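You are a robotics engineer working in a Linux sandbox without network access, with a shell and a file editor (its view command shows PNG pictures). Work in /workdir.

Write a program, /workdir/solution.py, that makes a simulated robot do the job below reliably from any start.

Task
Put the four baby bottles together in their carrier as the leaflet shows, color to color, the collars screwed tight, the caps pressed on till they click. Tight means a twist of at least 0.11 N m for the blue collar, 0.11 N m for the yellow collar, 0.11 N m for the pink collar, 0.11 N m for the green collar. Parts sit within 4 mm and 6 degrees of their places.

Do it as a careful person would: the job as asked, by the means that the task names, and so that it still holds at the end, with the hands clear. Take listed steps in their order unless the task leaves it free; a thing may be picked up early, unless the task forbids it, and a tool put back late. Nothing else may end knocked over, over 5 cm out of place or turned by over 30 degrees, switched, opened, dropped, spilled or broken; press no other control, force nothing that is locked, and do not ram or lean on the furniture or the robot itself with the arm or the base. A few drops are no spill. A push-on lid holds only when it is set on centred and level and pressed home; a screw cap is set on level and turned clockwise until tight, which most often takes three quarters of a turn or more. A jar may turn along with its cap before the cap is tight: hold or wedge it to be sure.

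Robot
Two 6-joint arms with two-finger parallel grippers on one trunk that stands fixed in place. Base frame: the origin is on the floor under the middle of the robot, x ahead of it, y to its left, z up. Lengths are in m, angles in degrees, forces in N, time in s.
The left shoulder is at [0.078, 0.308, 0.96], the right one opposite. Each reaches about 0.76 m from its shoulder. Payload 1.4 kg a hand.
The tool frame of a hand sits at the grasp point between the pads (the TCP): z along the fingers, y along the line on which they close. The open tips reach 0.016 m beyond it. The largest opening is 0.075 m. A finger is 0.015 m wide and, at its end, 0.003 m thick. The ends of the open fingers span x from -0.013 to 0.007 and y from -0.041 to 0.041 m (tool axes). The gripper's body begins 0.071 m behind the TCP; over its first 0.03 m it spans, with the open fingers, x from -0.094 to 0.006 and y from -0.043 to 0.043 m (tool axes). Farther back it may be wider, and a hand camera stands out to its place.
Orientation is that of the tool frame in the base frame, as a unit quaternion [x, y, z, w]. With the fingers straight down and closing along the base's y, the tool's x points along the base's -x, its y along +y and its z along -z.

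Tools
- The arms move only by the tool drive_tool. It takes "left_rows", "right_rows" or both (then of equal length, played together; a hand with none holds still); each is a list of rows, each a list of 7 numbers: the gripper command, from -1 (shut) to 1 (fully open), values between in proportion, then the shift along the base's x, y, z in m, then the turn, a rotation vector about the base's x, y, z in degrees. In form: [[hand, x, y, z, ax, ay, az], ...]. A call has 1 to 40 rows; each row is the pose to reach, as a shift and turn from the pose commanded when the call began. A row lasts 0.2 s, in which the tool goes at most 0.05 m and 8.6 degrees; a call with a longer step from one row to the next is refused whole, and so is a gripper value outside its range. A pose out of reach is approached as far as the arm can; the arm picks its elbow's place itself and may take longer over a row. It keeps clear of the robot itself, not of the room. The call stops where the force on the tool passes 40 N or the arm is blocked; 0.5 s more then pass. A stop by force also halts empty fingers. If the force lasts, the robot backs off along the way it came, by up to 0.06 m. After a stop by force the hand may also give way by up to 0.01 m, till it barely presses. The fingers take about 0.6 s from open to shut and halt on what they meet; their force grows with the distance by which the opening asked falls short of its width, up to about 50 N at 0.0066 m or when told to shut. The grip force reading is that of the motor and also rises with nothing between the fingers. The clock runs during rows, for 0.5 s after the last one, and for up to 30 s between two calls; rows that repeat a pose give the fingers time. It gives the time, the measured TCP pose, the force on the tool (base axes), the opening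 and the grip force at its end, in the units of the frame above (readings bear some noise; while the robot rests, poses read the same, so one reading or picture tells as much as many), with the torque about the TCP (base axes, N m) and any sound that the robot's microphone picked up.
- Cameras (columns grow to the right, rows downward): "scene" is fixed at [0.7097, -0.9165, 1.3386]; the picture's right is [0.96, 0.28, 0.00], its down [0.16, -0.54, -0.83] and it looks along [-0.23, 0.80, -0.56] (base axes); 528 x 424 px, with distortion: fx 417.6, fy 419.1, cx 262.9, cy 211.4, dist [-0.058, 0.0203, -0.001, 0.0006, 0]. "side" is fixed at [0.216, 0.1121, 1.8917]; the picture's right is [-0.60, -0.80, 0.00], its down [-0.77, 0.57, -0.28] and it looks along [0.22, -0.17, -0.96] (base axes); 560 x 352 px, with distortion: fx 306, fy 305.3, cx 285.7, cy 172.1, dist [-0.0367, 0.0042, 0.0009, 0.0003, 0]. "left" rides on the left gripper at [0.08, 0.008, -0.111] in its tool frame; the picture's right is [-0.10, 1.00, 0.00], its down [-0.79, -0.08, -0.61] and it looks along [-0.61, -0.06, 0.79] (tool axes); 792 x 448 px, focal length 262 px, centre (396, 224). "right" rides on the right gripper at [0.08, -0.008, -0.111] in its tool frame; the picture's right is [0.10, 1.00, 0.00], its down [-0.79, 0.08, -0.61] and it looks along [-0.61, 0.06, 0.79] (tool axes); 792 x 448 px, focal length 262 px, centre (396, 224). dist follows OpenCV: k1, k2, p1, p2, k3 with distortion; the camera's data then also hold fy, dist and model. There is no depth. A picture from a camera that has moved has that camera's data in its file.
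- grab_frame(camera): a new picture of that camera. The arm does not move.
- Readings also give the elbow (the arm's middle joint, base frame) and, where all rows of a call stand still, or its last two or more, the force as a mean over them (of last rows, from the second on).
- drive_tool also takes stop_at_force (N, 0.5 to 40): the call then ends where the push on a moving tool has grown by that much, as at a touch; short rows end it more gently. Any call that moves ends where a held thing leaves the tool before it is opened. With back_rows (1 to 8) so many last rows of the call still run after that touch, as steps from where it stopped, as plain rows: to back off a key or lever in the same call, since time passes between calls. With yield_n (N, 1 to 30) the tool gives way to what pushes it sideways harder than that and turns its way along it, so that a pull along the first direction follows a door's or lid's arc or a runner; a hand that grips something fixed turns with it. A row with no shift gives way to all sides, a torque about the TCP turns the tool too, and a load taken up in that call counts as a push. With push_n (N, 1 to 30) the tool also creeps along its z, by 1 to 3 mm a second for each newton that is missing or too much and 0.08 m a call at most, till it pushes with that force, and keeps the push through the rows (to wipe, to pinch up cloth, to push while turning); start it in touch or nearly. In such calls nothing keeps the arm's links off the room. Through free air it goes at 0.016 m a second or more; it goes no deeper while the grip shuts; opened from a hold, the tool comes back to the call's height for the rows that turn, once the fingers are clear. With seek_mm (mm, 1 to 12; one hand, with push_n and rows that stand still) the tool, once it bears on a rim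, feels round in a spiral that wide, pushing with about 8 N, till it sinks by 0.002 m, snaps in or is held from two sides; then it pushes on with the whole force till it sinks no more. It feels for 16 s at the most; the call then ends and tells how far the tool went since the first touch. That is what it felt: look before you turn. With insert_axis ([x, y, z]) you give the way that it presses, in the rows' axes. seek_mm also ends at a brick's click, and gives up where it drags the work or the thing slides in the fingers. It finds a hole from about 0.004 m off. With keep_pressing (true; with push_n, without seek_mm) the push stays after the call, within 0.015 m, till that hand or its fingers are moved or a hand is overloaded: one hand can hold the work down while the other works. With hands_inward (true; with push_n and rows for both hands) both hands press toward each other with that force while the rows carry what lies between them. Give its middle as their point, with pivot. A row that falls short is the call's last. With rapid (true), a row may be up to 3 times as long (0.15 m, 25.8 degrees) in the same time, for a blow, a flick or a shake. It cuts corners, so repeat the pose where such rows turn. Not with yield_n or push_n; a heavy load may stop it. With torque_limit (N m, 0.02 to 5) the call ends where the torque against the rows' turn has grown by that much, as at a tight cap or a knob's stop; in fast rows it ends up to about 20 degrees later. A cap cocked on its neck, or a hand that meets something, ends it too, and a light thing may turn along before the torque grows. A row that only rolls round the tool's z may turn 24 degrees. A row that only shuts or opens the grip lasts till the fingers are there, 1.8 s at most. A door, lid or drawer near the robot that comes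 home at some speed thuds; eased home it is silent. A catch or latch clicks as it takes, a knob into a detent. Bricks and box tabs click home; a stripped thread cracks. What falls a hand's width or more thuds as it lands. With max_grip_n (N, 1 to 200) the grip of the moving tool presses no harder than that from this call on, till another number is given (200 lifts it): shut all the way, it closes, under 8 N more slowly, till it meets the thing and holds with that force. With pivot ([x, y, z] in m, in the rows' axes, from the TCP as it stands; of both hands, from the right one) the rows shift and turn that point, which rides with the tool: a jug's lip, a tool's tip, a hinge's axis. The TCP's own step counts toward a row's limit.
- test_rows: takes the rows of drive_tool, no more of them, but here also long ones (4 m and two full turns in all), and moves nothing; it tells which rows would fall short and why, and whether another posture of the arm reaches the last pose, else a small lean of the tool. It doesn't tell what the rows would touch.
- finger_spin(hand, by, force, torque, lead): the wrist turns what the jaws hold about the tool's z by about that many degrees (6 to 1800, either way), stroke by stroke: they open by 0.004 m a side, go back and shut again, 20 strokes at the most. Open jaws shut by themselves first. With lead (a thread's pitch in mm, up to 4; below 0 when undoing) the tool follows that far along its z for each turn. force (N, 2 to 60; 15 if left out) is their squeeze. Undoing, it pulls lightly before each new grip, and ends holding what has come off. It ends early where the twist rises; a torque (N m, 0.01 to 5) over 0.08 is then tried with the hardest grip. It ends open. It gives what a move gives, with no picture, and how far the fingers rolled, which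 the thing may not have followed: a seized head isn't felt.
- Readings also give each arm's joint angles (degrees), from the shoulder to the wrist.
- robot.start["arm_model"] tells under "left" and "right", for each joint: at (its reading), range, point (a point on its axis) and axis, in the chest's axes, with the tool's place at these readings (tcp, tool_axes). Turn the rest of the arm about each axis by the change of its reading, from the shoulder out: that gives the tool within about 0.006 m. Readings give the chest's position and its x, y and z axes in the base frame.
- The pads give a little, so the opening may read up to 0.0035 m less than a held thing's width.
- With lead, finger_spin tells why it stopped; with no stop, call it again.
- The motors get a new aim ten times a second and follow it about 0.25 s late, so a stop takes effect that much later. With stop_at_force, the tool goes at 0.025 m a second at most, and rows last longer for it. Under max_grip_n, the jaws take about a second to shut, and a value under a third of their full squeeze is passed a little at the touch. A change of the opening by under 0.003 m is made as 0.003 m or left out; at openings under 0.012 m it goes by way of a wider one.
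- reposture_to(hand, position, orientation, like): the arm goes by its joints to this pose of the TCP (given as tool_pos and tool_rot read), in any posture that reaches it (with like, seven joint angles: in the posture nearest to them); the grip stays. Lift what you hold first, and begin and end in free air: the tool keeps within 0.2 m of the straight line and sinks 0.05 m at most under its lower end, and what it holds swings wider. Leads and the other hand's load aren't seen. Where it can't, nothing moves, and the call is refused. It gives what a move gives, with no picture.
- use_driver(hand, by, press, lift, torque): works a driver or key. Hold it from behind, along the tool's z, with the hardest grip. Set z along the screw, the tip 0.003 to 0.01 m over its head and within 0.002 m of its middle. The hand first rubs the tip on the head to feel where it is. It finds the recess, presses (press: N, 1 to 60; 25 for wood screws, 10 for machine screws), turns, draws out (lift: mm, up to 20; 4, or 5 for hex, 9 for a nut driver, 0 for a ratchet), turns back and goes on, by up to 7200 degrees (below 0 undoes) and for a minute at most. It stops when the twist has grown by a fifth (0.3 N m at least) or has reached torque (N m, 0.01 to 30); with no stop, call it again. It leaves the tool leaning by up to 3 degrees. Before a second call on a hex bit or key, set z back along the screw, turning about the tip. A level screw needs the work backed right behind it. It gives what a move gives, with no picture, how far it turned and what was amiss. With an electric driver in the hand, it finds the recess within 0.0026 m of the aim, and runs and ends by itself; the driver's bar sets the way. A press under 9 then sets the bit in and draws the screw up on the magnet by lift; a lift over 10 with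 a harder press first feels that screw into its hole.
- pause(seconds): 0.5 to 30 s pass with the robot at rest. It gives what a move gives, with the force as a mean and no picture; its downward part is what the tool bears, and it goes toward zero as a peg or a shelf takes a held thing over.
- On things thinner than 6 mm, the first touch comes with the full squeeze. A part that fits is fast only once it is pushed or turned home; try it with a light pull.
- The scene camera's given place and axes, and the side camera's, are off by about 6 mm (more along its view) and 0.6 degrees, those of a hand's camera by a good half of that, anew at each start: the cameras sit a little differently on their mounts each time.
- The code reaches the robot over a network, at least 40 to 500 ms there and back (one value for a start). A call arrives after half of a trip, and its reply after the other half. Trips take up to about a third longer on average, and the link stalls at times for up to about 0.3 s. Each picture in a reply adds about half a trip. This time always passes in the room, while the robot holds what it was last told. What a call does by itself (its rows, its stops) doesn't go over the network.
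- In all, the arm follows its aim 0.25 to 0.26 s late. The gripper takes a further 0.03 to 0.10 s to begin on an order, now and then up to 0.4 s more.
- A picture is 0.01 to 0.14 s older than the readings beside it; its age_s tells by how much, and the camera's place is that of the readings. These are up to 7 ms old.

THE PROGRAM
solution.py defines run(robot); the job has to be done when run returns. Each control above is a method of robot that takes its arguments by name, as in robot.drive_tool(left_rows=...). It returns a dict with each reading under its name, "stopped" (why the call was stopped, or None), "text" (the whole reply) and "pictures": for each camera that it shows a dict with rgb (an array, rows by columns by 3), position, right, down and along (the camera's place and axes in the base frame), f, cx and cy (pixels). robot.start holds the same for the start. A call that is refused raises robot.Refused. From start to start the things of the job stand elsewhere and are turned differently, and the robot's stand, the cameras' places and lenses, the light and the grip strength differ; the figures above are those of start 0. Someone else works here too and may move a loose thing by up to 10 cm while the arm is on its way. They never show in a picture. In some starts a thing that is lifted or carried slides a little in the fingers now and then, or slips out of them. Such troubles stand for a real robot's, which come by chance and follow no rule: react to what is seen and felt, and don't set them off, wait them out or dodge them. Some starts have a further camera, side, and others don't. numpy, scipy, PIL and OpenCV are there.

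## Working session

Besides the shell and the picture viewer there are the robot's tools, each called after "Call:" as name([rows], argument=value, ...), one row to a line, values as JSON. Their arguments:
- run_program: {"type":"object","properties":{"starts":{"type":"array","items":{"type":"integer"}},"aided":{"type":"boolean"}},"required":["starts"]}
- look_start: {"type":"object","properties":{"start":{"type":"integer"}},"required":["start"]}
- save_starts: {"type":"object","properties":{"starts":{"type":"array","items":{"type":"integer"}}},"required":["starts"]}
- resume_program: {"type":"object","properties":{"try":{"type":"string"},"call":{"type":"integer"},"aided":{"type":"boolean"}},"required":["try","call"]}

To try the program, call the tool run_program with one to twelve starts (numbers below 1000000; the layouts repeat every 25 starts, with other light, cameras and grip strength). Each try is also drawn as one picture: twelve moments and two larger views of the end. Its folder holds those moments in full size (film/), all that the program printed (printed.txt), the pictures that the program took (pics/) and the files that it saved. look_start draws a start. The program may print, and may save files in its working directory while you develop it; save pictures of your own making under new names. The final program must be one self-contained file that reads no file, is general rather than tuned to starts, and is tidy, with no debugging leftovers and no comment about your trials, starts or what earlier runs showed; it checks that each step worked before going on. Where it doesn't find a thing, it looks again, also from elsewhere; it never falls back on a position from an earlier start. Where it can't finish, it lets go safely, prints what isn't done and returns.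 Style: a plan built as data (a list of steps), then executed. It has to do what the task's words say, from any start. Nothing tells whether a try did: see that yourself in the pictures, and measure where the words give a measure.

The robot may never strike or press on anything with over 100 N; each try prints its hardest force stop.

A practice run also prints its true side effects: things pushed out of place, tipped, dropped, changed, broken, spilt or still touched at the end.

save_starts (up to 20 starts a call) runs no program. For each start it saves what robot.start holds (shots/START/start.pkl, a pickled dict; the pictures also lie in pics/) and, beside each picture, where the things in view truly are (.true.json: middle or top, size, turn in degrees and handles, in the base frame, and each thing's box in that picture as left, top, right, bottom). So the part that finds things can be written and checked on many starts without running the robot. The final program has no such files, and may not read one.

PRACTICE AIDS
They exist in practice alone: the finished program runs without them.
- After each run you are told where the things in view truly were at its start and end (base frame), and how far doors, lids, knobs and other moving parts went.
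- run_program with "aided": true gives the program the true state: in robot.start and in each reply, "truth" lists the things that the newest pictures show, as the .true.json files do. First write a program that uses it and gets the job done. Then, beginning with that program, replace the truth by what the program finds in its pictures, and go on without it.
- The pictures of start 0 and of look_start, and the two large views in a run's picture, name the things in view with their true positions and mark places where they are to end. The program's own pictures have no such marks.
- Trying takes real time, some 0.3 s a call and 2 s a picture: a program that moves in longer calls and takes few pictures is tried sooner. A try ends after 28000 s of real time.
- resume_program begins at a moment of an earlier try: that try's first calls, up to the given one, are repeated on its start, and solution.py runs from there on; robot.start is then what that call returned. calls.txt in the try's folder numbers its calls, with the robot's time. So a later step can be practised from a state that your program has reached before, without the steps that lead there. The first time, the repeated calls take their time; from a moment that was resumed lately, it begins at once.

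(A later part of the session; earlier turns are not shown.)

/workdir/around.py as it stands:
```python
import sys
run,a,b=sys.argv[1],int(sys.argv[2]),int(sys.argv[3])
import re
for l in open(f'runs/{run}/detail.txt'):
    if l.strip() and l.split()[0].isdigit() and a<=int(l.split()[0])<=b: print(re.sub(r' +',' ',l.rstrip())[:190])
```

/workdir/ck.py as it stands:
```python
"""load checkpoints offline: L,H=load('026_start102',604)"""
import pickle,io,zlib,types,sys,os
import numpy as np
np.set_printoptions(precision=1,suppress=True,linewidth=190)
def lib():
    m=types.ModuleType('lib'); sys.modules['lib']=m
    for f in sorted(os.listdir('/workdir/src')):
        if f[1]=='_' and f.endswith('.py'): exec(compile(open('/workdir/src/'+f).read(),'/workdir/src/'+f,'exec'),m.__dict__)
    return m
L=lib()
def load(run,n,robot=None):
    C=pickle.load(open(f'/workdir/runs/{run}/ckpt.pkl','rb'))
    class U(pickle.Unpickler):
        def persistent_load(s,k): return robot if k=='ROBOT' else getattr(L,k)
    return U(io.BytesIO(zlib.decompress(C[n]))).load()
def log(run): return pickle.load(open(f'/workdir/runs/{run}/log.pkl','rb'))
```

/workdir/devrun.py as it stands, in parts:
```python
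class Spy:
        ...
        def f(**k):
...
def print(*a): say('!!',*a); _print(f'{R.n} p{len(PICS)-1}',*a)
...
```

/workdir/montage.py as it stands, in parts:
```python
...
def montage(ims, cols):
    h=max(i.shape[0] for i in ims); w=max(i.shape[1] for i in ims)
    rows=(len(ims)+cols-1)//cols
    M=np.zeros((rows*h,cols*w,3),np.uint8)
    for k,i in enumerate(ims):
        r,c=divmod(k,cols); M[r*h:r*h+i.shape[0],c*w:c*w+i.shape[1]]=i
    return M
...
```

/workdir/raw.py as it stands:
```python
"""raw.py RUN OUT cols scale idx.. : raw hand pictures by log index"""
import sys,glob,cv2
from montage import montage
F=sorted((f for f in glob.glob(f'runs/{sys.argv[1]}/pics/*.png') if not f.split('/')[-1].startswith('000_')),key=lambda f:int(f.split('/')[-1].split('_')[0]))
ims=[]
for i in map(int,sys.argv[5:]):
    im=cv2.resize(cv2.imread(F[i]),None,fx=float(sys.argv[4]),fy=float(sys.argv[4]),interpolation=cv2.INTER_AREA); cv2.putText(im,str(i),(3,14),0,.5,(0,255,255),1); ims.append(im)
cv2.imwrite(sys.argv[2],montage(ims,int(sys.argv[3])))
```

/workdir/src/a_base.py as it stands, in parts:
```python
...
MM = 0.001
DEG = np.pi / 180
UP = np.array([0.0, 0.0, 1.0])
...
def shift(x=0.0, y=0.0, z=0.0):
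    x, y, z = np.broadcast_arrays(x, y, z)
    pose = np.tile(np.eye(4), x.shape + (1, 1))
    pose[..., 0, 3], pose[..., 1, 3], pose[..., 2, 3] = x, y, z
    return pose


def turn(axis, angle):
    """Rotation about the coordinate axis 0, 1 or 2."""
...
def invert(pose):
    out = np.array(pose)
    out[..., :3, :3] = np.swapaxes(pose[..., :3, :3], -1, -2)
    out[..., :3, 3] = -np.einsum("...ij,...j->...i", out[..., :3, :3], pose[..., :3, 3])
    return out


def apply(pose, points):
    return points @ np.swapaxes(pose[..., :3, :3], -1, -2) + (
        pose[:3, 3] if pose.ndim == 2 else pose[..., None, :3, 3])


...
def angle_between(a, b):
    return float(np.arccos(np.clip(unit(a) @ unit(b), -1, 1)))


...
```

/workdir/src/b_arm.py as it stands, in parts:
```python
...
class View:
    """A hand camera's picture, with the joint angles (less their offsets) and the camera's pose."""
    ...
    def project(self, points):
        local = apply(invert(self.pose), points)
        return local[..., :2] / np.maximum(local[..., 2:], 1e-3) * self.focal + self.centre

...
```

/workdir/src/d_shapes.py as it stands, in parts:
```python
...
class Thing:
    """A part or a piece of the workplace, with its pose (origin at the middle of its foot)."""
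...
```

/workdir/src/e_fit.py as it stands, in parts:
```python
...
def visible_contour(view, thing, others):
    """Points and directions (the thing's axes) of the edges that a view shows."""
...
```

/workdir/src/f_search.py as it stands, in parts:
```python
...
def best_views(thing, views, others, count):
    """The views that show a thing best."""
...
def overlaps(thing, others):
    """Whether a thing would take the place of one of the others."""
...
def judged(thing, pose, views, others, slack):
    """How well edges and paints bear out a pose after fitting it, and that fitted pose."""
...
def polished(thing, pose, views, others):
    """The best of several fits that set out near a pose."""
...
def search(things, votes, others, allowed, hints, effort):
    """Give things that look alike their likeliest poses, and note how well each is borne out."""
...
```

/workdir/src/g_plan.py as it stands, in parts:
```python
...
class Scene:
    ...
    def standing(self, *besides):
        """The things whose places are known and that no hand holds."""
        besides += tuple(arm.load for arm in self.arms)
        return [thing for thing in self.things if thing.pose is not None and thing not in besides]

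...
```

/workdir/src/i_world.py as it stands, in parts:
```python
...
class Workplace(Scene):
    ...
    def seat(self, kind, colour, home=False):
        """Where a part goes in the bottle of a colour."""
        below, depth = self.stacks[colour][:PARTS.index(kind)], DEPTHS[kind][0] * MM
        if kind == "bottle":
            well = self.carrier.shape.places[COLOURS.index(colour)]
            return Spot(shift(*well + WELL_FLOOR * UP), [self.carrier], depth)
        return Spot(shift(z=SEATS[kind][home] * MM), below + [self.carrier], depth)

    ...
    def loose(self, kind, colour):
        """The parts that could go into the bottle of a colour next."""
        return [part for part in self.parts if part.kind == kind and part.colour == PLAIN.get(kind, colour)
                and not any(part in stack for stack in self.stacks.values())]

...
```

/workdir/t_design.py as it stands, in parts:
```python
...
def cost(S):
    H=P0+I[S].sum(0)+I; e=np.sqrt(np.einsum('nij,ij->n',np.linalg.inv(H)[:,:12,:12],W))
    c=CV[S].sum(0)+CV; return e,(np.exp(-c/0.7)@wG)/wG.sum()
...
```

View /workdir/tmp/m.png

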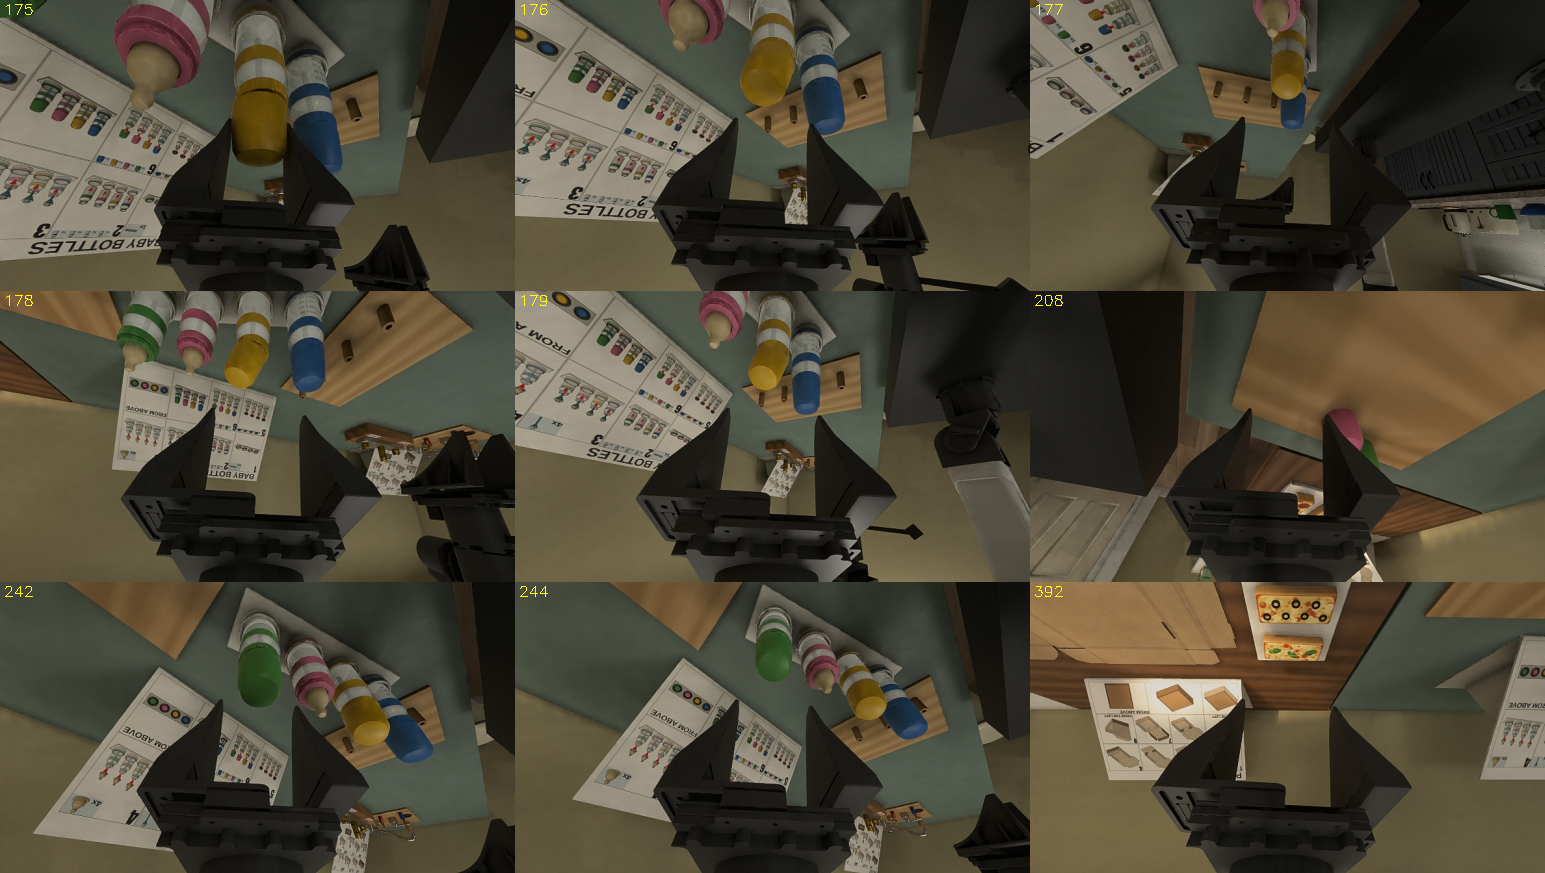

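```bash
cd /workdir; sed -n '/^RESTS/,/^def polished/p' src/f_search.py; sed -n '/^SHAPES/,/^@dataclass/p' src/d_shapes.py; sed -n '/^def paint_match/,/^class/p' src/f_search.py
```

```text
RESTS = {"bottle": ((0, 1, 6), (90, 48, 3), (180, 1, 1)), "tube": ((0, 1, 3), (80, 48, 8), (88, 48, 8)),
         "nipple": ((0, 1, 14), (24, 8, 12), (108, 16, 4)), "collar": ((0, 1, 2), (18, 8, 2), (90, 12, 1), (180, 1, 1)),
         "cap": ((0, 1, 2), (15, 8, 1), (92, 16, 1), (180, 1, 1)), "carrier": ((0, 120, 3),), "board": ((0, 120, 4),)}
SURE = 0.36


class Votes:
    """For each paint, the share of the views that show it at each cell of a box, past the known things."""

    CELL = 4 * MM

    def __init__(self, views, low, high, known=()):
        self.views, self.low = views, np.asarray(low, float)
        nx, ny, nz = np.ceil((high - self.low) / self.CELL).astype(int)
        counts = np.zeros((UNSEEN, nz, ny, nx), np.uint8)
        self.floor = self.low + self.CELL * np.stack(np.meshgrid(np.arange(nx), np.arange(ny), 0), -1)[:, :, 0]
        for view in views:
            picture = paints_in(view).copy()
            for thing in known:
                points = apply(thing.pose, thing.shape.surface(6 * MM)[0])
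                if thing.kind in PARTS and ((points - view.eye) @ view.pose[:3, 2]).min() > 0.02:
                    cv2.fillConvexPoly(picture, cv2.convexHull(view.project(points).astype(np.int32)), UNSEEN)
            camera = np.array([[view.focal, 0, view.centre[0]], [0, view.focal, view.centre[1]], [0, 0, 1]])
            camera = camera @ invert(view.pose)[:3] @ shift(*self.low) * ([self.CELL] * 3 + [1])
            nearness = np.clip(0.3 / np.linalg.norm(self.floor - view.eye, axis=2), 0, 1) ** 2
            weight = (nearness * (255 // len(views))).astype(np.uint8)
            weight *= (self.floor - view.eye) @ view.pose[:3, 2] > 0.05
            for level in range(nz):
                plane = np.c_[camera[:, :2], camera[:, 3] + level * camera[:, 2]]
                paints = cv2.warpPerspective(picture, plane, (nx, ny), borderValue=UNSEEN,
                                             flags=cv2.INTER_NEAREST | cv2.WARP_INVERSE_MAP)
                counts[:, level] += (paints == np.arange(UNSEEN, dtype=np.uint8)[:, None, None]) * weight
        scale = 100 / (counts.sum(0, dtype=np.uint8) + np.float32(1 + 0.3 * (255 // len(views))))
        counts[WOOD] += counts[BEIGE]
        self.share = np.array([count * scale for count in counts[:OTHER]], np.uint8)

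    def matches(self, thing, tilt, headings, levels, allowed):
        """Poses at which a thing's paints fit the votes, best first; it rests on one of the lowest levels."""
        points, normals, paints = painted_skin(thing, min(thing.shape.reach / 5, 0.015))
        rest = turn(1, tilt * DEG) @ shift(*-thing.shape.middle)
        rest[2, 3] -= apply(rest, points)[:, 2].min() if thing.kind in PARTS else rest[2, 3]
        outside = points + 9 * MM * normals
        beside = (np.abs(normals @ rest[2, :3]) < 0.7) & (thing.shape.distance(outside) > 6 * MM)
        if thing.kind == "board":
            points, outside, paints = (points - 7 * MM * normals)[beside], outside[beside], paints[beside]
            beside = beside[beside]
        random, probes, pad = np.random.default_rng(0), [], int(thing.shape.reach / self.CELL) + 5
        for paint in set(paints):
            own, count = paints == paint, {"board": 80, "carrier": 20}.get(thing.kind, 40)
            votes = np.pad(self.share[paint], ((0, 2 * pad), (pad, pad), (pad, pad))).astype(np.int16)
            around = outside[own & beside if (own & beside).any() else own]
            probes.append((votes, random.choice(points[own], count), random.choice(around, count),
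                           15 if paint == WHITE and thing.kind == "tube" else 3))
        ny, nx = allowed.shape

        def summed(votes, points):
            total = np.zeros((levels, ny, nx), np.int16)
            for x, y, z in np.maximum(np.round(points / self.CELL).astype(int) + [pad, pad, 0], 0):
                total += votes[z:z + levels, y:y + ny, x:x + nx]
            return total / np.float32(len(points))

        best, which = np.zeros((levels, ny, nx), np.float32), np.zeros((levels, ny, nx), np.uint8)
        poses = turn(2, np.arange(headings) * 2 * np.pi / headings) @ rest
        for k, pose in enumerate(poses):
            score = np.prod([(summed(votes, apply(pose, on)) - 0.7 * summed(votes, apply(pose, off))).clip(0) + base
                             for votes, on, off, base in probes], axis=0)
            which[score > best] = k
            best = np.maximum(best, score)
        best[:, ~allowed], apart = 0, 30 if thing.kind == "board" else 4
        while best.max() > 0:
            z, y, x = np.unravel_index(best.argmax(), best.shape)
            yield shift(*self.floor[y, x] + z * self.CELL * UP) @ poses[which[z, y, x]]
            best[:, max(y - apart, 0):y + apart + 1, max(x - apart, 0):x + apart + 1] = 0


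def best_views(thing, views, others, count):
    """The views that show a thing best."""
    points = apply(thing.pose, thing.shape.surface(thing.shape.reach / 2)[0])
    views = sorted(views, key=lambda view: np.linalg.norm(view.eye - thing.middle))[:2 * count + 4]
    worth = [in_sight(view, points, in_the_way(view, thing, others)).mean() ** 2
             / np.linalg.norm(view.eye - thing.middle) for view in views]
    return [views[k] for k in np.argsort(worth)[::-1][:count] if worth[k] > 0]


def overlaps(thing, others):
    """Whether a thing would take the place of one of the others."""
    points = apply(thing.pose, thing.shape.surface(thing.shape.reach / 4)[0])
    for other in others:
        apart = np.linalg.norm(other.middle - thing.middle)
        if other.kind in ("board", "peg", "leaflet"):
            if other.kind == thing.kind and apart < 0.2:
                return True
        elif apart < 0.02 or (other.shape.distance(apply(invert(other.pose), points)) < -1.5 * MM).mean() > 0.06:
            return True
    return False


def lifted(thing, pose, others):
    """A pose, raised until the thing does not reach into a board."""
    points, rise = apply(pose, thing.shape.surface(6 * MM)[0]), 0.0
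    for board in others:
        if board.kind == "board" and thing.kind in PARTS:
            local = apply(invert(board.pose), points)
            over = (np.abs(local[:, :2]) < board.shape.half[:2] - 4 * MM).all(1)
            rise = max(rise, 2 * board.shape.half[2] - local[over, 2].min(initial=1))
    return nudged(pose, rise * UP)


def judged(thing, pose, views, others, slack):
    """How well edges and paints bear out a pose after fitting it, and that fitted pose."""
    trial = Thing(thing.kind, thing.colour, pose)
    others = [other for other in others if other is not thing]
    rise, tilt = (5 * MM, 8 * DEG) if thing.kind in PARTS else (1 * MM, 0.2 * DEG)
    fit = fit_edges(trial, views, others, [5 * MM, 5 * MM, rise, tilt, tilt, 8 * DEG], slack, 9)
    trial.pose = fit.pose
    paint = paint_match(trial, views, others)[0]
    paint = 0.3 + 0.7 * paint if thing.kind == "nipple" else paint
    return fit.support * fit.edges / (fit.edges + 25) * paint, fit.pose


def polished(thing, pose, views, others):
SHAPES = {
    "bottle": Lathe([(0, 0, 0), (24.3, 0, 0), (25.9, 1.4, 1), (26.4, 67.6, 1), (26.4, 86.2, 1), (25.7, 90.3, 0),
                     (23.3, 96.4, 0), (18.7, 103.1, 0), (18.5, 117.7, 1), (16.2, 117.7, 1), (16.1, 20, 0), (0, 20, 0)]),
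    "tube": Lathe([(0, 0, 0), (3.8, 0, 1), (3.8, 68.3, 0), (8.8, 79.7, 0), (14.3, 91.7, 0), (14.2, 99.2, 0),
                   (18, 99.3, 1), (18.1, 101.6, 1), (9.8, 101.6, 0), (9.8, 111.8, 1), (8, 114, 1), (0, 114, 0)]),
    "nipple": Lathe([(0, 0, 0), (17.8, 0, 1), (18.1, 2.5, 1), (13.9, 2.6, 1), (14.05, 10.2, 0), (12.7, 17.2, 0),
                     (8.45, 23.5, 0), (5.4, 28.4, 0), (5.4, 37.6, 0), (3.5, 41, 0), (0, 42, 0)]),
    "collar": Lathe([(19.4, 0, 1), (24.25, 0, 1), (24.25, 12.2, 0), (21.3, 13.1, 0), (21.6, 17.1, 0), (21.1, 18.8, 1),
                     (14.2, 18.8, 1), (14.2, 17, 0), (19.4, 17, 0)]),
    "cap": Lathe([(21.8, 0, 1), (23.55, 0, 1), (22.75, 20, 0), (21.15, 40, 0), (19.1, 45.4, 0), (17.6, 47.6, 1),
                  (0, 50, 0), (0, 44, 0), (16.8, 42, 0)]),
    "well": WELL,
    "carrier": Tray((330, 90, 6), WELL, [(x, 0, 6) for x in (-123, -41, 41, 123)]),
    "board": Tray((320, 240, 9)),
    "leaflet": Tray((420, 300, 2)),
    "peg": Lathe([(0, 0, 0), (9, 0, 0), (9, 45, 1), (4.5, 45, 1), (4.5, 2, 0), (0, 2, 0)]),
}
PEG_PLACES = shift(np.array([-113, -38, 38, 113]) * MM, -74 * MM, 9 * MM)
PARTS = ("bottle", "tube", "nipple", "collar", "cap")


@dataclass(eq=False)
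def paint_match(thing, views, others):
    """How well the pictures show a thing's paints where they should (0 to 1), and on how many points."""
    points, normals, paints = painted_skin(thing, thing.shape.reach / 12)
    points, normals = apply(thing.pose, points), normals @ thing.pose[:3, :3].T
    hits, counts = np.zeros(UNSEEN), np.zeros(UNSEEN)
    for view in views:
        seen = (unit(view.eye - points) * normals).sum(1) > 0.3
        seen[seen] = in_sight(view, points[seen], in_the_way(view, thing, others))
        seen[seen] = ~blocked(thing, view.eye, points[seen], -0.3 * MM)
        columns, rows = np.round(view.project(points[seen])).astype(int).T
        shown, due = paints_in(view)[rows, columns], paints[seen]
        hits += np.bincount(due, (shown == due) | (shown == BEIGE) & (due == WOOD), UNSEEN)
        counts += np.bincount(paints[seen], minlength=UNSEEN)
    weights = np.minimum(counts, 8)
    shares = np.log(hits / np.maximum(counts, 1) + 0.01)
    return float(np.exp(shares @ weights / weights.sum())) if weights.any() else 0.0, int(counts.sum())


# ---------------------------------------------------------------- searching

# How each kind may rest: its tilt from upright, in how many headings to try that, and at how many places.
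RESTS = {"bottle": ((0, 1, 6), (90, 48, 3), (180, 1, 1)), "tube": ((0, 1, 3), (80, 48, 8), (88, 48, 8)),
         "nipple": ((0, 1, 14), (24, 8, 12), (108, 16, 4)), "collar": ((0, 1, 2), (18, 8, 2), (90, 12, 1), (180, 1, 1)),
         "cap": ((0, 1, 2), (15, 8, 1), (92, 16, 1), (180, 1, 1)), "carrier": ((0, 120, 3),), "board": ((0, 120, 4),)}
SURE = 0.36


class Votes:
```

```bash
cd /workdir; cat >> ck.py <<'E'
def views(run,H,idx):
    import glob,cv2
    P,R=log(run); arms={a.name:a for a in H.arms}
    F=sorted((f for f in glob.glob(f'/workdir/runs/{run}/pics/*.png') if not f.split('/')[-1].startswith('000_')),key=lambda f:int(f.split('/')[-1].split('_')[0]))[-len(P):]
    return [L.View(arms[P[i]['hand']],cv2.imread(F[i])[...,::-1].copy(),P[i]['focal'],np.array([395.5,223.5]),P[i]['angles'],P[i]['opening'],P[i]['pose']) for i in idx]
def overlay(V,things,centre,out,half=60,size=380,cols=4):
    import cv2
    from montage import montage
    ims=[]
    for v in V:
        c=v.project(centre[None])[0]; k=size/(2*half)
        im=cv2.warpAffine(v.rgb[...,::-1],np.array([[k,0,size/2-k*c[0]],[0,k,size/2-k*c[1]]]),(size,size),flags=cv2.INTER_CUBIC)
        im=cv2.convertScaleAbs(im,alpha=1.5)
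        for t in things:
            for a,b in (v.project(L.apply(t.pose,L.visible_contour(v,t,things)[0]))-c)*k+size/2:
                if abs(a)<9999 and abs(b)<9999: cv2.circle(im,(int(a),int(b)),1,(0,0,255),-1)
        ims.append(im)
    cv2.imwrite(out,montage(ims,cols))
E
cat > t67.py <<'E'
from ck import *
from lib import *
import time
run='035_start217'; H=load(run,769); W=H.world; V=views(run,H,range(180,208)); cap=W.loose('cap','yellow')[0]; seat=W.seat('cap','yellow').pose; O=W.standing()
res=[]; t0=time.time()
for tilt in (0,12,24):
  for hd in np.arange(0,360,45)[:1 if tilt==0 else 8]:
    for rise in (0,4):
        pose=seat@turn(2,hd*DEG)@shift(z=rise*MM)@turn(1,tilt*DEG)
        w,p=judged(cap,pose,best_views(Thing('cap','yellow',pose),V,O,5),O,4); m=invert(seat)@p
        res.append((round(w,2),tilt,hd,rise,overlaps(Thing('cap','yellow',pose),O),overlaps(Thing('cap','yellow',p),O),m[:3,3]*1e3,round(angle_between(m[:3,2],UP)/DEG),round(np.arctan2(m[1,2],m[0,2])/DEG),p))
print(time.time()-t0)
res.sort(key=lambda r:-r[0])
for r in res[:14]: print(*r[:-1])
w,p=polished(cap,res[0][-1],V,O); m=invert(seat)@p; print(w,m[:3,3]*1e3,angle_between(m[:3,2],UP)/DEG,np.arctan2(m[1,2],m[0,2])/DEG,overlaps(Thing('cap','yellow',p),O))
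cap.pose=p; overlay(views(run,H,[176,178,179])+best_views(cap,V,O,5),[cap,*W.stacks['yellow'][::3]],cap.middle,'tmp/m.png')
E
OMP_NUM_THREADS=1 python t67.py
```

```text
3.43131160736084
0.58 12 0 0 True True [ 3.2 -1.1  0. ] 18 -18
0.58 24 0 4 True True [ 3.  -1.   0.1] 18 -18
0.57 12 315 0 True True [ 3.3 -1.1 -0. ] 18 -19
0.57 24 0 0 True True [ 3.1 -1.   0.1] 18 -18
0.55 24 315 4 True True [ 3.  -0.9  0.1] 18 -19
0.54 12 0 4 True True [ 3.1 -1.1  0.1] 18 -18
0.54 12 315 4 True True [ 3.3 -1.   0.1] 17 -19
0.52 24 315 0 True True [ 3.2 -1.   0.1] 18 -19
0.2 0 0 4 True True [ 2.9 -1.4  4.4] 2 73
0.18 0 0 0 True True [ 2.6 -1.  -0.3] 3 113
0.17 12 180 4 True True [ 3.9 -0.7  2. ] 16 171
0.16 12 45 4 True True [-0.3 -0.5  5.3] 12 32
0.16 12 270 0 True True [1.9 0.8 0.8] 11 -98
0.15 12 45 0 True True [ 3.3 -2.6  0.1] 11 62
0.5281518263623741 [ 3.3 -0.8  0.1] 17.71972324831442 -19.941323343714505 True
```

View /workdir/tmp/m.png

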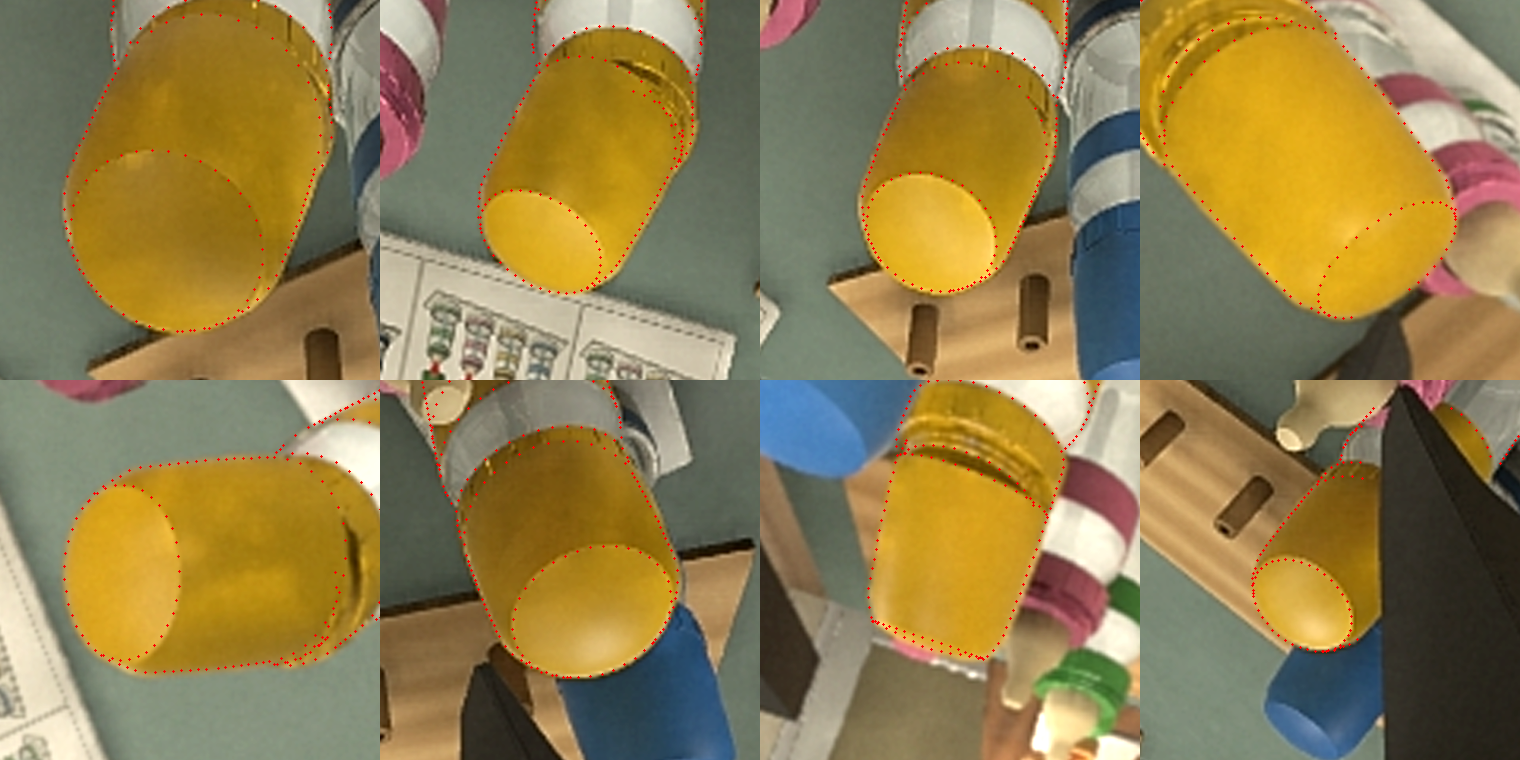

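```bash
cd /workdir; python around.py 035_start219 212 470 | grep -v "bottle\|CLEAR\|sits" | cut -c1-175 | head -80; echo; python around.py 035_start200 715 812 | grep "pink\|!!" | cut -c1-150
```

```text
212 t412 p72 CKPT put tube green
212 t412 p72 !! Could not put the green tube: no grasp brings the tube to its seat.
212 t412 p72 CKPT put tube green
212 t412 p72 !! Could not put the green tube: no grasp brings the tube to its seat.
212 t412 p72 CKPT put tube green
212 t412 p72 take teal tube left cost7.3 w20 lean-60 at[713.3 94.2 751.7] tilt82 lane[ 0. 0. 48.] open29
215 t425 p73 sight teal tube s0.65 n151 p0.97 d[ 1.4 -4.3 0.8] a1.3 T[ 2.7 -3.2 0.5] tilt 82/82
215 t425 p73 !! Could not put the green tube: a straight move leaves the arm's reach.
215 t425 p73 CKPT put tube green
215 t425 p73 take teal tube left cost7.8 w20 lean90 at[714.7 89.8 752.5] tilt82 lane[ 0. 0. 56.] open29
218 t435 p74 sight teal tube s0.71 n126 p0.75 d[0.8 1.6 0.5] a0.9 T[ 3.5 -1.6 1.1] tilt 82/82
221 t441 p74 slid miss[11.5 -6.7 23.5] F[-4.4 1.6 4.7]
223 t446 p74 shut 0.0 f15.0 z752.9
231 t463 p77 refit teal tube False d[0. 0. 0.] T[-10.5 -21.6 1.1] tilt 82/82
231 t463 p77 !! Could not put the green tube: the teal tube is not where it was.
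231 t463 p77 SURVEY
289 t555 p105 sight white carrier s0.47 n4252 p0.84 d[-0.2 0.8 0.3] a0.3 T[1. 2.9 0.3] tilt 0/0 MULTI
289 t555 p105 located []
289 t555 p105 CKPT put tube green
289 t555 p105 take teal tube left cost8.8 w20 lean82 at[732. 117.3 751.7] tilt82 lane[ 0. 0. 56.] open29
291 t583 p106 sight teal tube s0.71 n137 p0.88 d[-3.2 -5.8 0.5] a0.9 T[ 2.8 -1.5 0.3] tilt 83/82
297 t594 p109 refit teal tube True d[ 1.6 1.2 -0.6] T[ 4.4 -0.3 -0.3] tilt 82/82
297 t594 p109 !! Could not put the green tube: the teal tube lies a little differently.
297 t594 p109 CKPT put tube green
297 t594 p109 take teal tube left cost8.0 w20 lean82 at[730.4 112.7 751.7] tilt82 lane[ 0. 0. 56.] open29
299 t601 p110 sight teal tube s0.72 n135 p0.93 d[-2.2 -1.6 0.1] a0.9 T[ 2.1 -1.9 -0.2] tilt 83/82
302 t606 p110 slid miss[-1.1 0.8 -1.1] F[-4.4 1.6 2. ]
303 t608 p110 shut 27.3 f11.3 z762.2
311 t623 p113 refit teal tube False d[0. 0. 0.] T?
311 t623 p113 !! Could not put the green tube: the teal tube is not where it was.
311 t623 p113 SURVEY
369 t713 p141 sight white carrier s0.57 n3632 p0.80 d[-0.3 0. -0. ] a0.1 T[ 0.6 1.6 -0. ] tilt 0/0 MULTI
369 t713 p141 refit teal tube False d[0. 0. 0.] T?
369 t713 p141 located ['teal tube [768. 196. 752.]']
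369 t713 p141 CKPT put tube green
369 t713 p141 !! Could not put the green tube: no grasp brings the tube to its seat.
369 t713 p141 CKPT put tube green
369 t713 p141 take teal tube left cost12.7 w8 lean128 at[767.9 196. 751.7] tilt82 lane[ 0. 0. 40.] open17
371 t744 p142 sight teal tube s0.58 n138 p0.32 d[ 2.1 -1.8 0.2] a0.5 T[ 1.1 0.2 -0.1] tilt 82/82
374 t750 p142 slid miss[ 5.9 2.4 11.7] F[-6. 0.1 2.6]
376 t754 p142 shut 0.0 f3.1 z764.5
384 t770 p145 refit teal tube False d[0. 0. 0.] T[11.1 13.2 -0.1] tilt 82/82
384 t770 p145 !! Could not put the green tube: the teal tube is not where it was.
384 t770 p145 SURVEY
442 t860 p173 sight white carrier s0.59 n3532 p0.71 d[-0.7 0.2 0. ] a0.3 T[0.2 2. 0. ] tilt 0/0 MULTI
442 t860 p173 located []
442 t860 p173 CKPT put tube green
442 t860 p173 take teal tube left cost9.8 w8 lean128 at[757.7 183.5 751.7] tilt82 lane[ 0. 0. 40.] open17
444 t879 p174 sight teal tube s0.61 n145 p0.48 d[ 3.8 -2.4 -0.4] a0.8 T[ 2.5 0.1 -0.7] tilt 82/82
446 t883 p174 slid miss[-1.5 0. -0.6] F[-2.9 0.2 1.2]
447 t885 p174 shut 6.6 f35.5 z758.8
449 t886 p175 hold teal tube s0.65 n48 p0.70 d[-0.4 0.2 1.3] a1.7 T[4.6 1.8 1.3] tilt 85/82
449 t886 p175 lay teal tube at[544. -11.6 743.7]
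451 t891 p176 hold teal tube s0.64 n54 p0.70 d[-1.7 -0.1 0.6] a1.6 T[ 0.8 -0.3 -0.4] tilt 81/80
454 t897 p176 slid miss[-2.7 1.5 1.5] F[-3. 2.6 3.7]
457 t900 p177 sight teal tube s0.67 n146 p0.50 d[1.7 0.6 0.5] a2.0 T[ 2.7 -0.4 0.2] tilt 83/82
457 t900 p177 take teal tube right cost0.9 w20 lean45 at[545.7 -67.4 751.7] tilt82 lane[ 0. 0. 40.] open36
460 t909 p178 sight teal tube s0.79 n168 p1.01 d[-0. 2.9 -0.9] a0.0 T[ 2.7 2.5 -1.1] tilt 82/82
463 t914 p178 slid miss[ 0.3 -0.5 -0.4] F[-5.1 0.5 0.4]
465 t919 p178 shut 17.9 f12.4 z761.6
467 t921 p179 hold teal tube s0.80 n155 p0.95 d[0.3 1.8 1.6] a2.0 T[ 2.2 2.7 -2.2] tilt 82/82
467 t921 p179 lay teal tube at[ 366. -213.5 768.2]
469 t926 p180 hold teal tube s0.75 n157 p0.97 d[-0.1 0.1 0.6] a0.2 T[ 0.2 0.9 -2.1] tilt 1/1
469 t926 p180 sight white carrier s0.58 n669 p1.01 d[ 0.8 -1.1 -0.7] a0.2 T[ 1. 0.9 -0.7] tilt 0/0

740 t1489 p177 sits pink bottle True s0.67 n225 miss[-2.1 -3.4 2.9] a1.3 T[-1.9 -1.3 1.2] tilt 0/0
740 t1489 p177 sight pink bottle s0.52 n490 p0.76 d[-1.7 1.9 -0.3] a1.0 T[-3.6 0.6 -2. ] tilt 1/0
740 t1489 p177 sits pink cap False s0.71 n262 miss[-4. -3.9 2.7] a0.5
742 t1522 p178 sight pink bottle s0.54 n724 p0.74 d[-0.2 0.2 -0.3] a1.0 T[-3.8 0.8 -2.3] tilt 1/0
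742 t1522 p178 sits pink cap False s0.70 n361 miss[-4.2 -3.9 2.9] a0.4
744 t1525 p179 sight pink bottle s0.54 n964 p0.76 d[ 0.5 -0.8 -0.1] a1.4 T[-3.4 0.1 -2.5] tilt 1/0
744 t1525 p179 sits pink cap False s0.70 n462 miss[-4.2 -3.8 3. ] a0.9
746 t1530 p180 sight pink bottle s0.55 n967 p0.76 d[ 0.3 -0.3 -0. ] a1.6 T[-3.1 -0.3 -2.5] tilt 2/0 MULTI
746 t1530 p180 sits pink cap False s0.68 n561 miss[-4.1 -3.8 2.9] a1.0
746 t1530 p180 !! Could not inspect the bottles: the pink cap does not sit right.
804 t1625 p208 sight pink bottle s0.53 n671 p0.68 d[-2.1 3.4 -1.3] a0.9 T[-2.3 1.7 -2.2] tilt 1/0
804 t1625 p208 sits pink cap True s0.63 n511 miss[-3.7 -3.6 2.6] a2.2
810 t1642 p211 sits pink bottle True s0.74 n205 miss[-0.1 -0.6 0.7] a0.6 T[-2.1 -1.6 1.1] tilt 1/0
810 t1642 p211 sight pink bottle s0.46 n454 p0.98 d[ 0.1 -0.2 1.3] a0.8 T[-2. -1.7 1.7] tilt 1/0 MULTI
810 t1642 p211 sits pink cap True s0.73 n260 miss[ 0.8 -1.3 -0.8] a1.2
811 t1654 p211 !! All four bottles are put together.
```

```bash
cd /workdir; cat > t68.py <<'E'
import glob,re,numpy as np,collections
np.set_printoptions(precision=1,suppress=True,linewidth=200)
rows=[]
for f in sorted(glob.glob('runs/03[2-9]_start*/detail.txt')):
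    L=open(f).read().split('\n')
    for i,l in enumerate(L):
        m=re.search(r'take \w+ (\w+) (\w+) cost(\S+) w(\d+) lean(\S+) at\[(.*?)\] tilt(\d+).*open(\d+)',l)
        if not m: continue
        seg=L[i+1:i+7]; k=next((j for j,x in enumerate(seg) if 'shut' in x),None)
        if k is None or any('!!' in x for x in seg[:k]): continue
        sl=[x for x in seg[:k] if 'slid' in x]
        if not sl: continue
        miss=np.array(re.search(r'miss\[(.*?)\]',sl[0])[1].split(),float); w=float(seg[k].split('shut')[1].split()[0])
        T=re.search(r'T\[(.*?)\]',seg[0]); ok='hold' in L[i+k+2]
        rows.append((m[1],int(m[4]),int(m[5]),int(m[7]),int(m[8]),float(m[3]),miss,w,ok,f[5:8]+f[14:17],l.split()[0],np.array(m[6].split(),float),T and np.array(T[1].split(),float)))
G=collections.defaultdict(list)
for r in rows: G[r[0],r[1],'up' if r[3]<5 else 'tilt' if r[3]<50 else 'lie'].append(r)
for k,v in sorted(G.items()): print(k,len(v),'blocked',sum(np.linalg.norm(r[6])>6 for r in v),'fail',sum(not r[8] for r in v))
for r in rows:
    if np.linalg.norm(r[6])>6 or not r[8]: print(*r)
print('tube20 by lean',[(lo,sum(1 for r in G['tube',20,'lie'] if lo<=r[2]<lo+20),sum(1 for r in G['tube',20,'lie'] if lo<=r[2]<lo+20 and (np.linalg.norm(r[6])>6 or not r[8]))) for lo in range(-100,110,20)])
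E
python t68.py
```

```text
('bottle', 37, 'lie') 5 blocked 0 fail 0
('bottle', 53, 'lie') 41 blocked 1 fail 0
('bottle', 53, 'tilt') 1 blocked 0 fail 0
('bottle', 53, 'up') 109 blocked 1 fail 0
('cap', 46, 'tilt') 48 blocked 0 fail 0
('cap', 46, 'up') 103 blocked 0 fail 0
('carrier', 63, 'up') 34 blocked 0 fail 0
('collar', 48, 'lie') 1 blocked 0 fail 0
('collar', 48, 'tilt') 18 blocked 0 fail 0
('collar', 48, 'up') 127 blocked 0 fail 0
('nipple', 11, 'tilt') 21 blocked 0 fail 2
('nipple', 11, 'up') 2 blocked 0 fail 0
('nipple', 28, 'up') 126 blocked 2 fail 1
('tube', 8, 'lie') 17 blocked 2 fail 1
('tube', 20, 'lie') 133 blocked 2 fail 7
('tube', 20, 'up') 10 blocked 0 fail 0
('tube', 36, 'lie') 30 blocked 0 fail 0
tube 20 75 82 36 5.4 [-1.4  1.4  2.9] 0.0 False 032147 191 [348.  260.2 760.7] [-1.1  1.2  0.3]
tube 8 128 82 24 7.3 [3.4 2.8 7.9] 6.8 True 032148 232 [539.2 782.2 751.7] [-1.6  2.1 -0.4]
tube 20 75 82 36 1.4 [-3.6  0.4 -4.1] 0.0 False 032149 227 [416.2 261.9 760.7] [-2.9  0.2 -0.2]
nipple 11 68 22 27 2.7 [-2.1  0.1 -4.3] 0.0 False 032156 306 [ 673.  -248.6  772.3] [-10.   -6.3   6. ]
nipple 11 60 25 27 3.1 [-1.7 -2.8 -0.9] 0.0 False 032156 318 [ 667.6 -246.2  774.8] [-12.7   3.1   8.6]
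bottle 53 52 0 69 0.7 [4.  0.  7.4] 51.8 True 032157 118 [407.9 256.7 807.9] [-1.2  1.  -0.5]
tube 20 52 82 36 0.8 [3.1 3.1 4.8] 18.3 True 032158 135 [442.1 425.9 760.7] [ 0.2  0.6 -1.7]
nipple 28 38 0 44 0.3 [-2.9  1.7 -5.6] 25.4 True 032158 272 [ 487.  -131.9  770. ] [-2.  -0.9 -1.1]
bottle 53 68 90 62 4.2 [ 2.  -1.   6.1] 52.0 True 032159 111 [423.2 622.5 766.4] [ 0.4 -1.6 -2.1]
nipple 28 7 0 44 0.0 [-1.3 -1.3 -0.5] 34.7 False 033180 284 [319.9 -86.5 770. ] [ 0.2 -1.1 -0.3]
tube 20 38 77 36 0.3 [-2.2 -0.8  0.1] 0.0 False 033188 156 [243.2 367.4 756.5] [-0.6 -0.1 -1.2]
tube 20 45 85 36 0.8 [ 2.6 -1.7  1.5] 0.0 False 035213 201 [563.2 258.6 754.5] [-0.  -0.4 -1.8]
tube 20 -38 82 36 1.1 [-0.2 -1.1 -1.4] 18.3 False 035217 172 [409.3 408.  760.7] [-0.5 -1.3 -0.8]
tube 20 90 82 29 7.8 [11.5 -6.7 23.5] 0.0 False 035219 215 [714.7  89.8 752.5] [ 3.5 -1.6  1.1]
tube 20 82 82 29 8.0 [-1.1  0.8 -1.1] 27.3 False 035219 297 [730.4 112.7 751.7] [ 2.1 -1.9 -0.2]
tube 8 128 82 17 12.7 [ 5.9  2.4 11.7] 0.0 False 035219 369 [767.9 196.  751.7] [ 1.1  0.2 -0.1]
nipple 28 23 0 44 0.3 [-4.2  3.5 -5.2] 27.0 True 035220 260 [ 343.7 -155.   770. ] [-1.6 -0.   0.1]
tube20 by lean [(-100, 0, 0), (-80, 0, 0), (-60, 14, 0), (-40, 24, 1), (-20, 0, 0), (0, 0, 0), (20, 19, 1), (40, 34, 2), (60, 32, 2), (80, 10, 2), (100, 0, 0)]
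```

```bash
cd /workdir; python around.py 033_start194 217 250 | grep -v "bottle\|CLEAR\|sits" | cut -c1-165 | head -14; python raw.py 035_start219 tmp/m.png 3 0.65 73 74 75 110 142 174; sed -n 1,166p src/g_plan.py
```

```text
217 t458 p72 CKPT put tube green
217 t458 p72 !! Could not put the green tube: no grasp brings the tube to its seat.
217 t458 p72 CKPT put tube green
217 t458 p72 !! Could not put the green tube: no grasp brings the tube to its seat.
217 t458 p72 CKPT put tube green
217 t458 p72 take teal tube left cost11.4 w8 lean98 at[713.8 93.6 751.7] tilt82 lane[ 0. 0. 40.] open17
220 t471 p73 sight teal tube s0.69 n110 p0.64 d[ 1.4 -2.9 -0.4] a1.0 T[ 3.2 -2.3 -0.7] tilt 81/82
223 t477 p73 slid miss[ 1.1 0. -0.3] F[ 1.2 -0.6 3.1]
224 t479 p73 shut 6.8 f32.9 z760.2
226 t481 p74 hold teal tube s0.64 n52 p1.01 d[-1.6 0.4 2. ] a4.5 T[ 4.9 -1.8 0.3] tilt 77/82
226 t481 p74 lay teal tube at[440. 195.6 752.7]
229 t490 p75 hold teal tube s0.67 n52 p0.85 d[-0.2 -0.2 -2.1] a0.5 T[1.6 2.5 1.4] tilt 82/87
232 t495 p75 slid miss[0.1 0.5 5.6] F[-2.3 0.5 4.8]
235 t499 p76 sight teal tube s0.70 n114 p0.57 d[ 1.2 -2.5 -0.4] a2.4 T[ 1.2 0.5 -0.6] tilt 83/82


# ---------------------------------------------------------------- room to move

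def finger_points():
    levels = np.array([16.5, 11, 5, -1, -7, -13, -21, -29, -38, -45, -52, -61])
    backs = np.interp(levels, (-52, -38, -12, 16.5), (-88, -54, -30, -5.5))
    thick = np.interp(levels, (-52, -38, -12, 16.5), (24, 19, 8, 2.5))
    return MM * np.array([(x, y, z) for z, back, t in zip(levels, backs, thick) for y in (0, t)
                          for x in np.linspace(back, 6.3, int((6.3 - back) / (9 if z > -15 else 16)) + 2)])


FINGER_POINTS = finger_points()
FINGER_EDGES = MM * np.r_[np.linspace((-5.5, 2.5, 16.5), (-88, 24, -52), 6),
                          np.linspace((6.3, 2.5, 16.5), (6.3, 24, -52), 3)]
# Balls that cover the arm, as x, y, z and radius (mm) in the frames of chain().
BALLS = {
    6: [(x, y, -75, 15) for x in (-81, -62, -44, -25, -7) for y in (-31, -10, 10, 31)]
    + [(-44, 0, z, 32) for z in range(-105, -190, -20)] + [(-75, 0, -102, 26), (86, 0, -121, 22)]
    + [(x, 0, -123, 12) for x in range(-5, 70, 16)],
    4: [(-45, 0, 0, 36), (-72, 0, 0, 36)],
    3: [(0, 0, 0, 42), (-50, 0, 20, 32)],
    2: [(-60, 0, z, 36) for z in range(50, 230, 35)] + [(0, 0, 0, 48)],
    1: [(0, 0, z, 42) for z in range(80, 240, 40)],
}
PLATFORM = np.array([0.155, 0.45, 0.865])
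AMPLE = 0.03


def arm_balls(root, q, opening, finger=FINGER_POINTS):
    """Centres and radii of balls that cover an arm; the fingers' points come first."""
    frames = chain(root, q)
    finger = finger + [0, opening / 2, 0]
    groups = [(6, np.c_[np.r_[finger, finger * [1, -1, 1]], np.zeros(2 * len(finger))])]
    groups += [(link, np.array(balls) * MM) for link, balls in BALLS.items()]
    return (np.concatenate([apply(frames[..., link, :, :], balls[:, :3]) for link, balls in groups], -2),
            np.concatenate([balls[:, 3] for _, balls in groups]))


def body_room(arm, other, q, opening):
    """How far an arm keeps from where it would halt short of the platform, itself or the parked other arm."""
    points, radii = arm_balls(arm.nominal_root, q - arm.offset, opening, FINGER_EDGES)
    hand, upper_arm = np.s_[:-len(BALLS[2] + BALLS[1])], np.s_[:-len(BALLS[1])]
    gaps = np.linalg.norm(np.maximum(np.abs(points) - PLATFORM, 0), axis=2) - radii
    room = gaps[:, upper_arm].min(1) - 0.018
    frames = chain(arm.nominal_root, q - arm.offset)
    for link, low, high, reserve in ((0, -0.1, -0.02, 0.062), (1, 0, LINKS[1, 2], 0.045)):
        local = apply(invert(frames[:, link]), points[:, hand])
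        local[..., 2] -= local[..., 2].clip(low, high)
        room = np.minimum(room, (np.linalg.norm(local, axis=2) - radii[hand]).min(1) - reserve)
    centres, sizes = arm_balls(other.nominal_root, other.parked - other.offset, FULL_OPEN, FINGER_EDGES)
    close = np.linalg.norm(frames[:, 6, None, :3, 3] - centres, axis=2).min(1) < 0.3
    gaps = np.linalg.norm(points[close, :, None] - centres, axis=3) - radii[:, None] - sizes
    room[close] = np.minimum(room[close], gaps.min((1, 2), initial=1) - 0.038)
    return room


class Scene:
    """What stands in the workplace, and how much room it leaves."""

    def __init__(self, arms, table):
        self.arms, self.table, self.things = arms, table, []
        self.clutter = KDTree(np.zeros((1, 3)))

    def other(self, arm):
        return self.arms[arm is self.arms[0]]

    def standing(self, *besides):
        """The things whose places are known and that no hand holds."""
        besides += tuple(arm.load for arm in self.arms)
        return [thing for thing in self.things if thing.pose is not None and thing not in besides]

    def distances(self, points, things, base=()):
        """From points to the nearest of the things, and to the ground: table, boards and the things of base."""
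        flat = points.reshape(-1, 3)
        apart, ground = np.full(len(flat), 1.0), flat[:, 2] - self.table
        low, high = flat.min(0), flat.max(0)
        for thing in things:
            extent = apply(thing.pose, thing.shape.surface(thing.shape.reach / 2)[0])
            first, last = extent.min(0) - 0.07, extent.max(0) + 0.07
            if (first < high).all() and (last > low).all():
                near = np.flatnonzero((flat[:, 0] > first[0]) & (flat[:, 0] < last[0]) & (flat[:, 1] > first[1])
                                      & (flat[:, 1] < last[1]) & (flat[:, 2] < last[2]))
                out = ground if thing.kind == "board" or thing in base else apart
                out[near] = np.minimum(out[near], thing.shape.distance(apply(invert(thing.pose), flat[near])))
        return apart.reshape(points.shape[:-1]), ground.reshape(points.shape[:-1])

    def clearance(self, arm, q, opening, part=None, base=()):
        """How near an arm comes to anything but its part, and how near its fingers come to the ground."""
        points, radii = arm_balls(arm.root, q, opening)
        apart, ground = self.distances(points, self.standing(part), base)
        fingers = 2 * len(FINGER_POINTS)
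        apart[:, fingers:] = np.minimum(apart[:, fingers:], ground[:, fingers:])
        coarse = np.r_[0:fingers:9, fingers:len(radii)]
        clutter = self.clutter.query(points[:, coarse], distance_upper_bound=0.1)[0] - radii[coarse] - 0.02
        body = body_room(arm, self.other(arm), q, opening)
        return np.min([(apart - radii).min(1), clutter.min(1), body], 0).clip(max=AMPLE), ground[:, :fingers].min(1)

    def can_push(self, arm, poses, opening, force):
        """Whether the commands for a push at poses stay within reach and off the robot's body."""
        q = arm.solve(poses)[0]
        q = q + arm.give(q, force)
        return (arm.solve(forward(arm.root, q))[1] > 0) & (body_room(arm, self.other(arm), q, opening) > 4 * MM)

    def load_clearance(self, thing, poses, base=()):
        """How near a carried thing comes to other things, and to the ground."""
        points = apply(poses, thing.shape.surface(min(thing.shape.reach / 4, 0.016))[0])
        apart, ground = self.distances(points, self.standing(thing), base)
        return apart.min(1), ground.min(1)

    def travel_room(self, arm, q, opening):
        """The room that an arm and its load have on the way."""
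        room = np.minimum(*self.clearance(arm, q, opening))
        if arm.load:
            room = np.minimum(room, np.minimum(*self.load_clearance(arm.load, forward(arm.root, q) @ arm.hold)))
        return room

    def passable(self, arm, opening, start, end, margin, ends):
        """Whether the straight way through the joints keeps a margin, which narrows to the room at its two ends."""
        tips = forward(arm.root, np.array([start, end]))[:, :3, 3]
        length = np.linalg.norm(tips[1] - tips[0]) + 0.15 * np.abs(end - start).max()
        share = np.linspace(0, 1, int(length / 0.012) + 3)
        needed = np.minimum(margin, np.minimum(ends[0] + 0.1 * length * share, ends[1] + 0.1 * length * (1 - share)))
        q = start + share[:, None] * (end - start)
        return all((self.travel_room(arm, q[part], opening) >= needed[part]).all() for part in (np.s_[1::4], np.s_[:]))

    def waypoints(self, arm, start, goal, count):
        """Random joint angles between and around two sets: higher, to the side, and leaning outward."""
        random = np.random.default_rng(count)
        q = start + random.choice([0, 0, 0.2, 0.5, 0.8, 1, 1], (count, 1)) * (goal - start)
        q[:, 4:] *= random.choice([1, 1, 0.5, 0], (count, 2))
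        poses, size = forward(arm.root, q), random.uniform(0.15, 1, (count, 1))
        across = unit(np.cross(poses[:, :3, 3] - arm.root[:3, 3], UP))
        poses[:, :3, :3] = (Rotation.from_rotvec(across * size * random.uniform(-0.3, 0.9, (count, 1))).as_matrix()
                            @ poses[:, :3, :3])
        poses[:, :3, 3] += size * random.uniform([-0.13, -0.13, -0.02], [0.13, 0.13, 0.2], (count, 3))
        q, room = arm.solve(poses)
        return q[room > 0]

    def route(self, arm, goal, opening):
        """Joint angles by way of which an arm gets to the goal's: two trees grow till they share a waypoint."""
        def length(a, b):
            return np.linalg.norm((a - b) * [1, 1.3, 1, 0.6, 0.5, 0.3], axis=-1)

        for margin, count in ((0.018, 200), (0.014, 600), (0.007, 900)):
            nodes = np.array([arm.q, goal])
            rooms = self.travel_room(arm, nodes, opening) - 3 * MM
            passable = cache(lambda i, j: self.passable(arm, opening, nodes[i], nodes[j], margin, rooms[[i, j]]))
            if passable(0, 1):
                return [goal]
            more = self.waypoints(arm, *nodes, count)
            more = more[self.travel_room(arm, more, opening) > margin + 2 * MM]
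            nodes = np.r_[nodes, more[np.argsort(length(more, nodes[0]) + length(more, goal))]]
            rooms, trees = np.r_[rooms, np.ones(len(more))], [{0: [0]}, {1: [1]}]
            for new in range(2, len(nodes)):
                for root, tree in enumerate(trees):
                    near = [root] + sorted(tree, key=lambda old: length(nodes[old], nodes[new]))[:2]
                    for old in islice((old for old in near if passable(old, new)), 1):
                        tree[new] = tree[old] + [new]
                if all(new in tree for tree in trees):
                    rest, path = trees[0][new][1:-1] + trees[1][new][::-1], [0]
                    while rest:
                        far = max(k for k in range(len(rest)) if k == 0 or passable(path[-1], rest[k]))
                        path, rest = path + [rest[far]], rest[far + 1:]
                    return list(nodes[path[1:]])
        raise Hindered(f"the {arm.name} arm finds no clear way")
```

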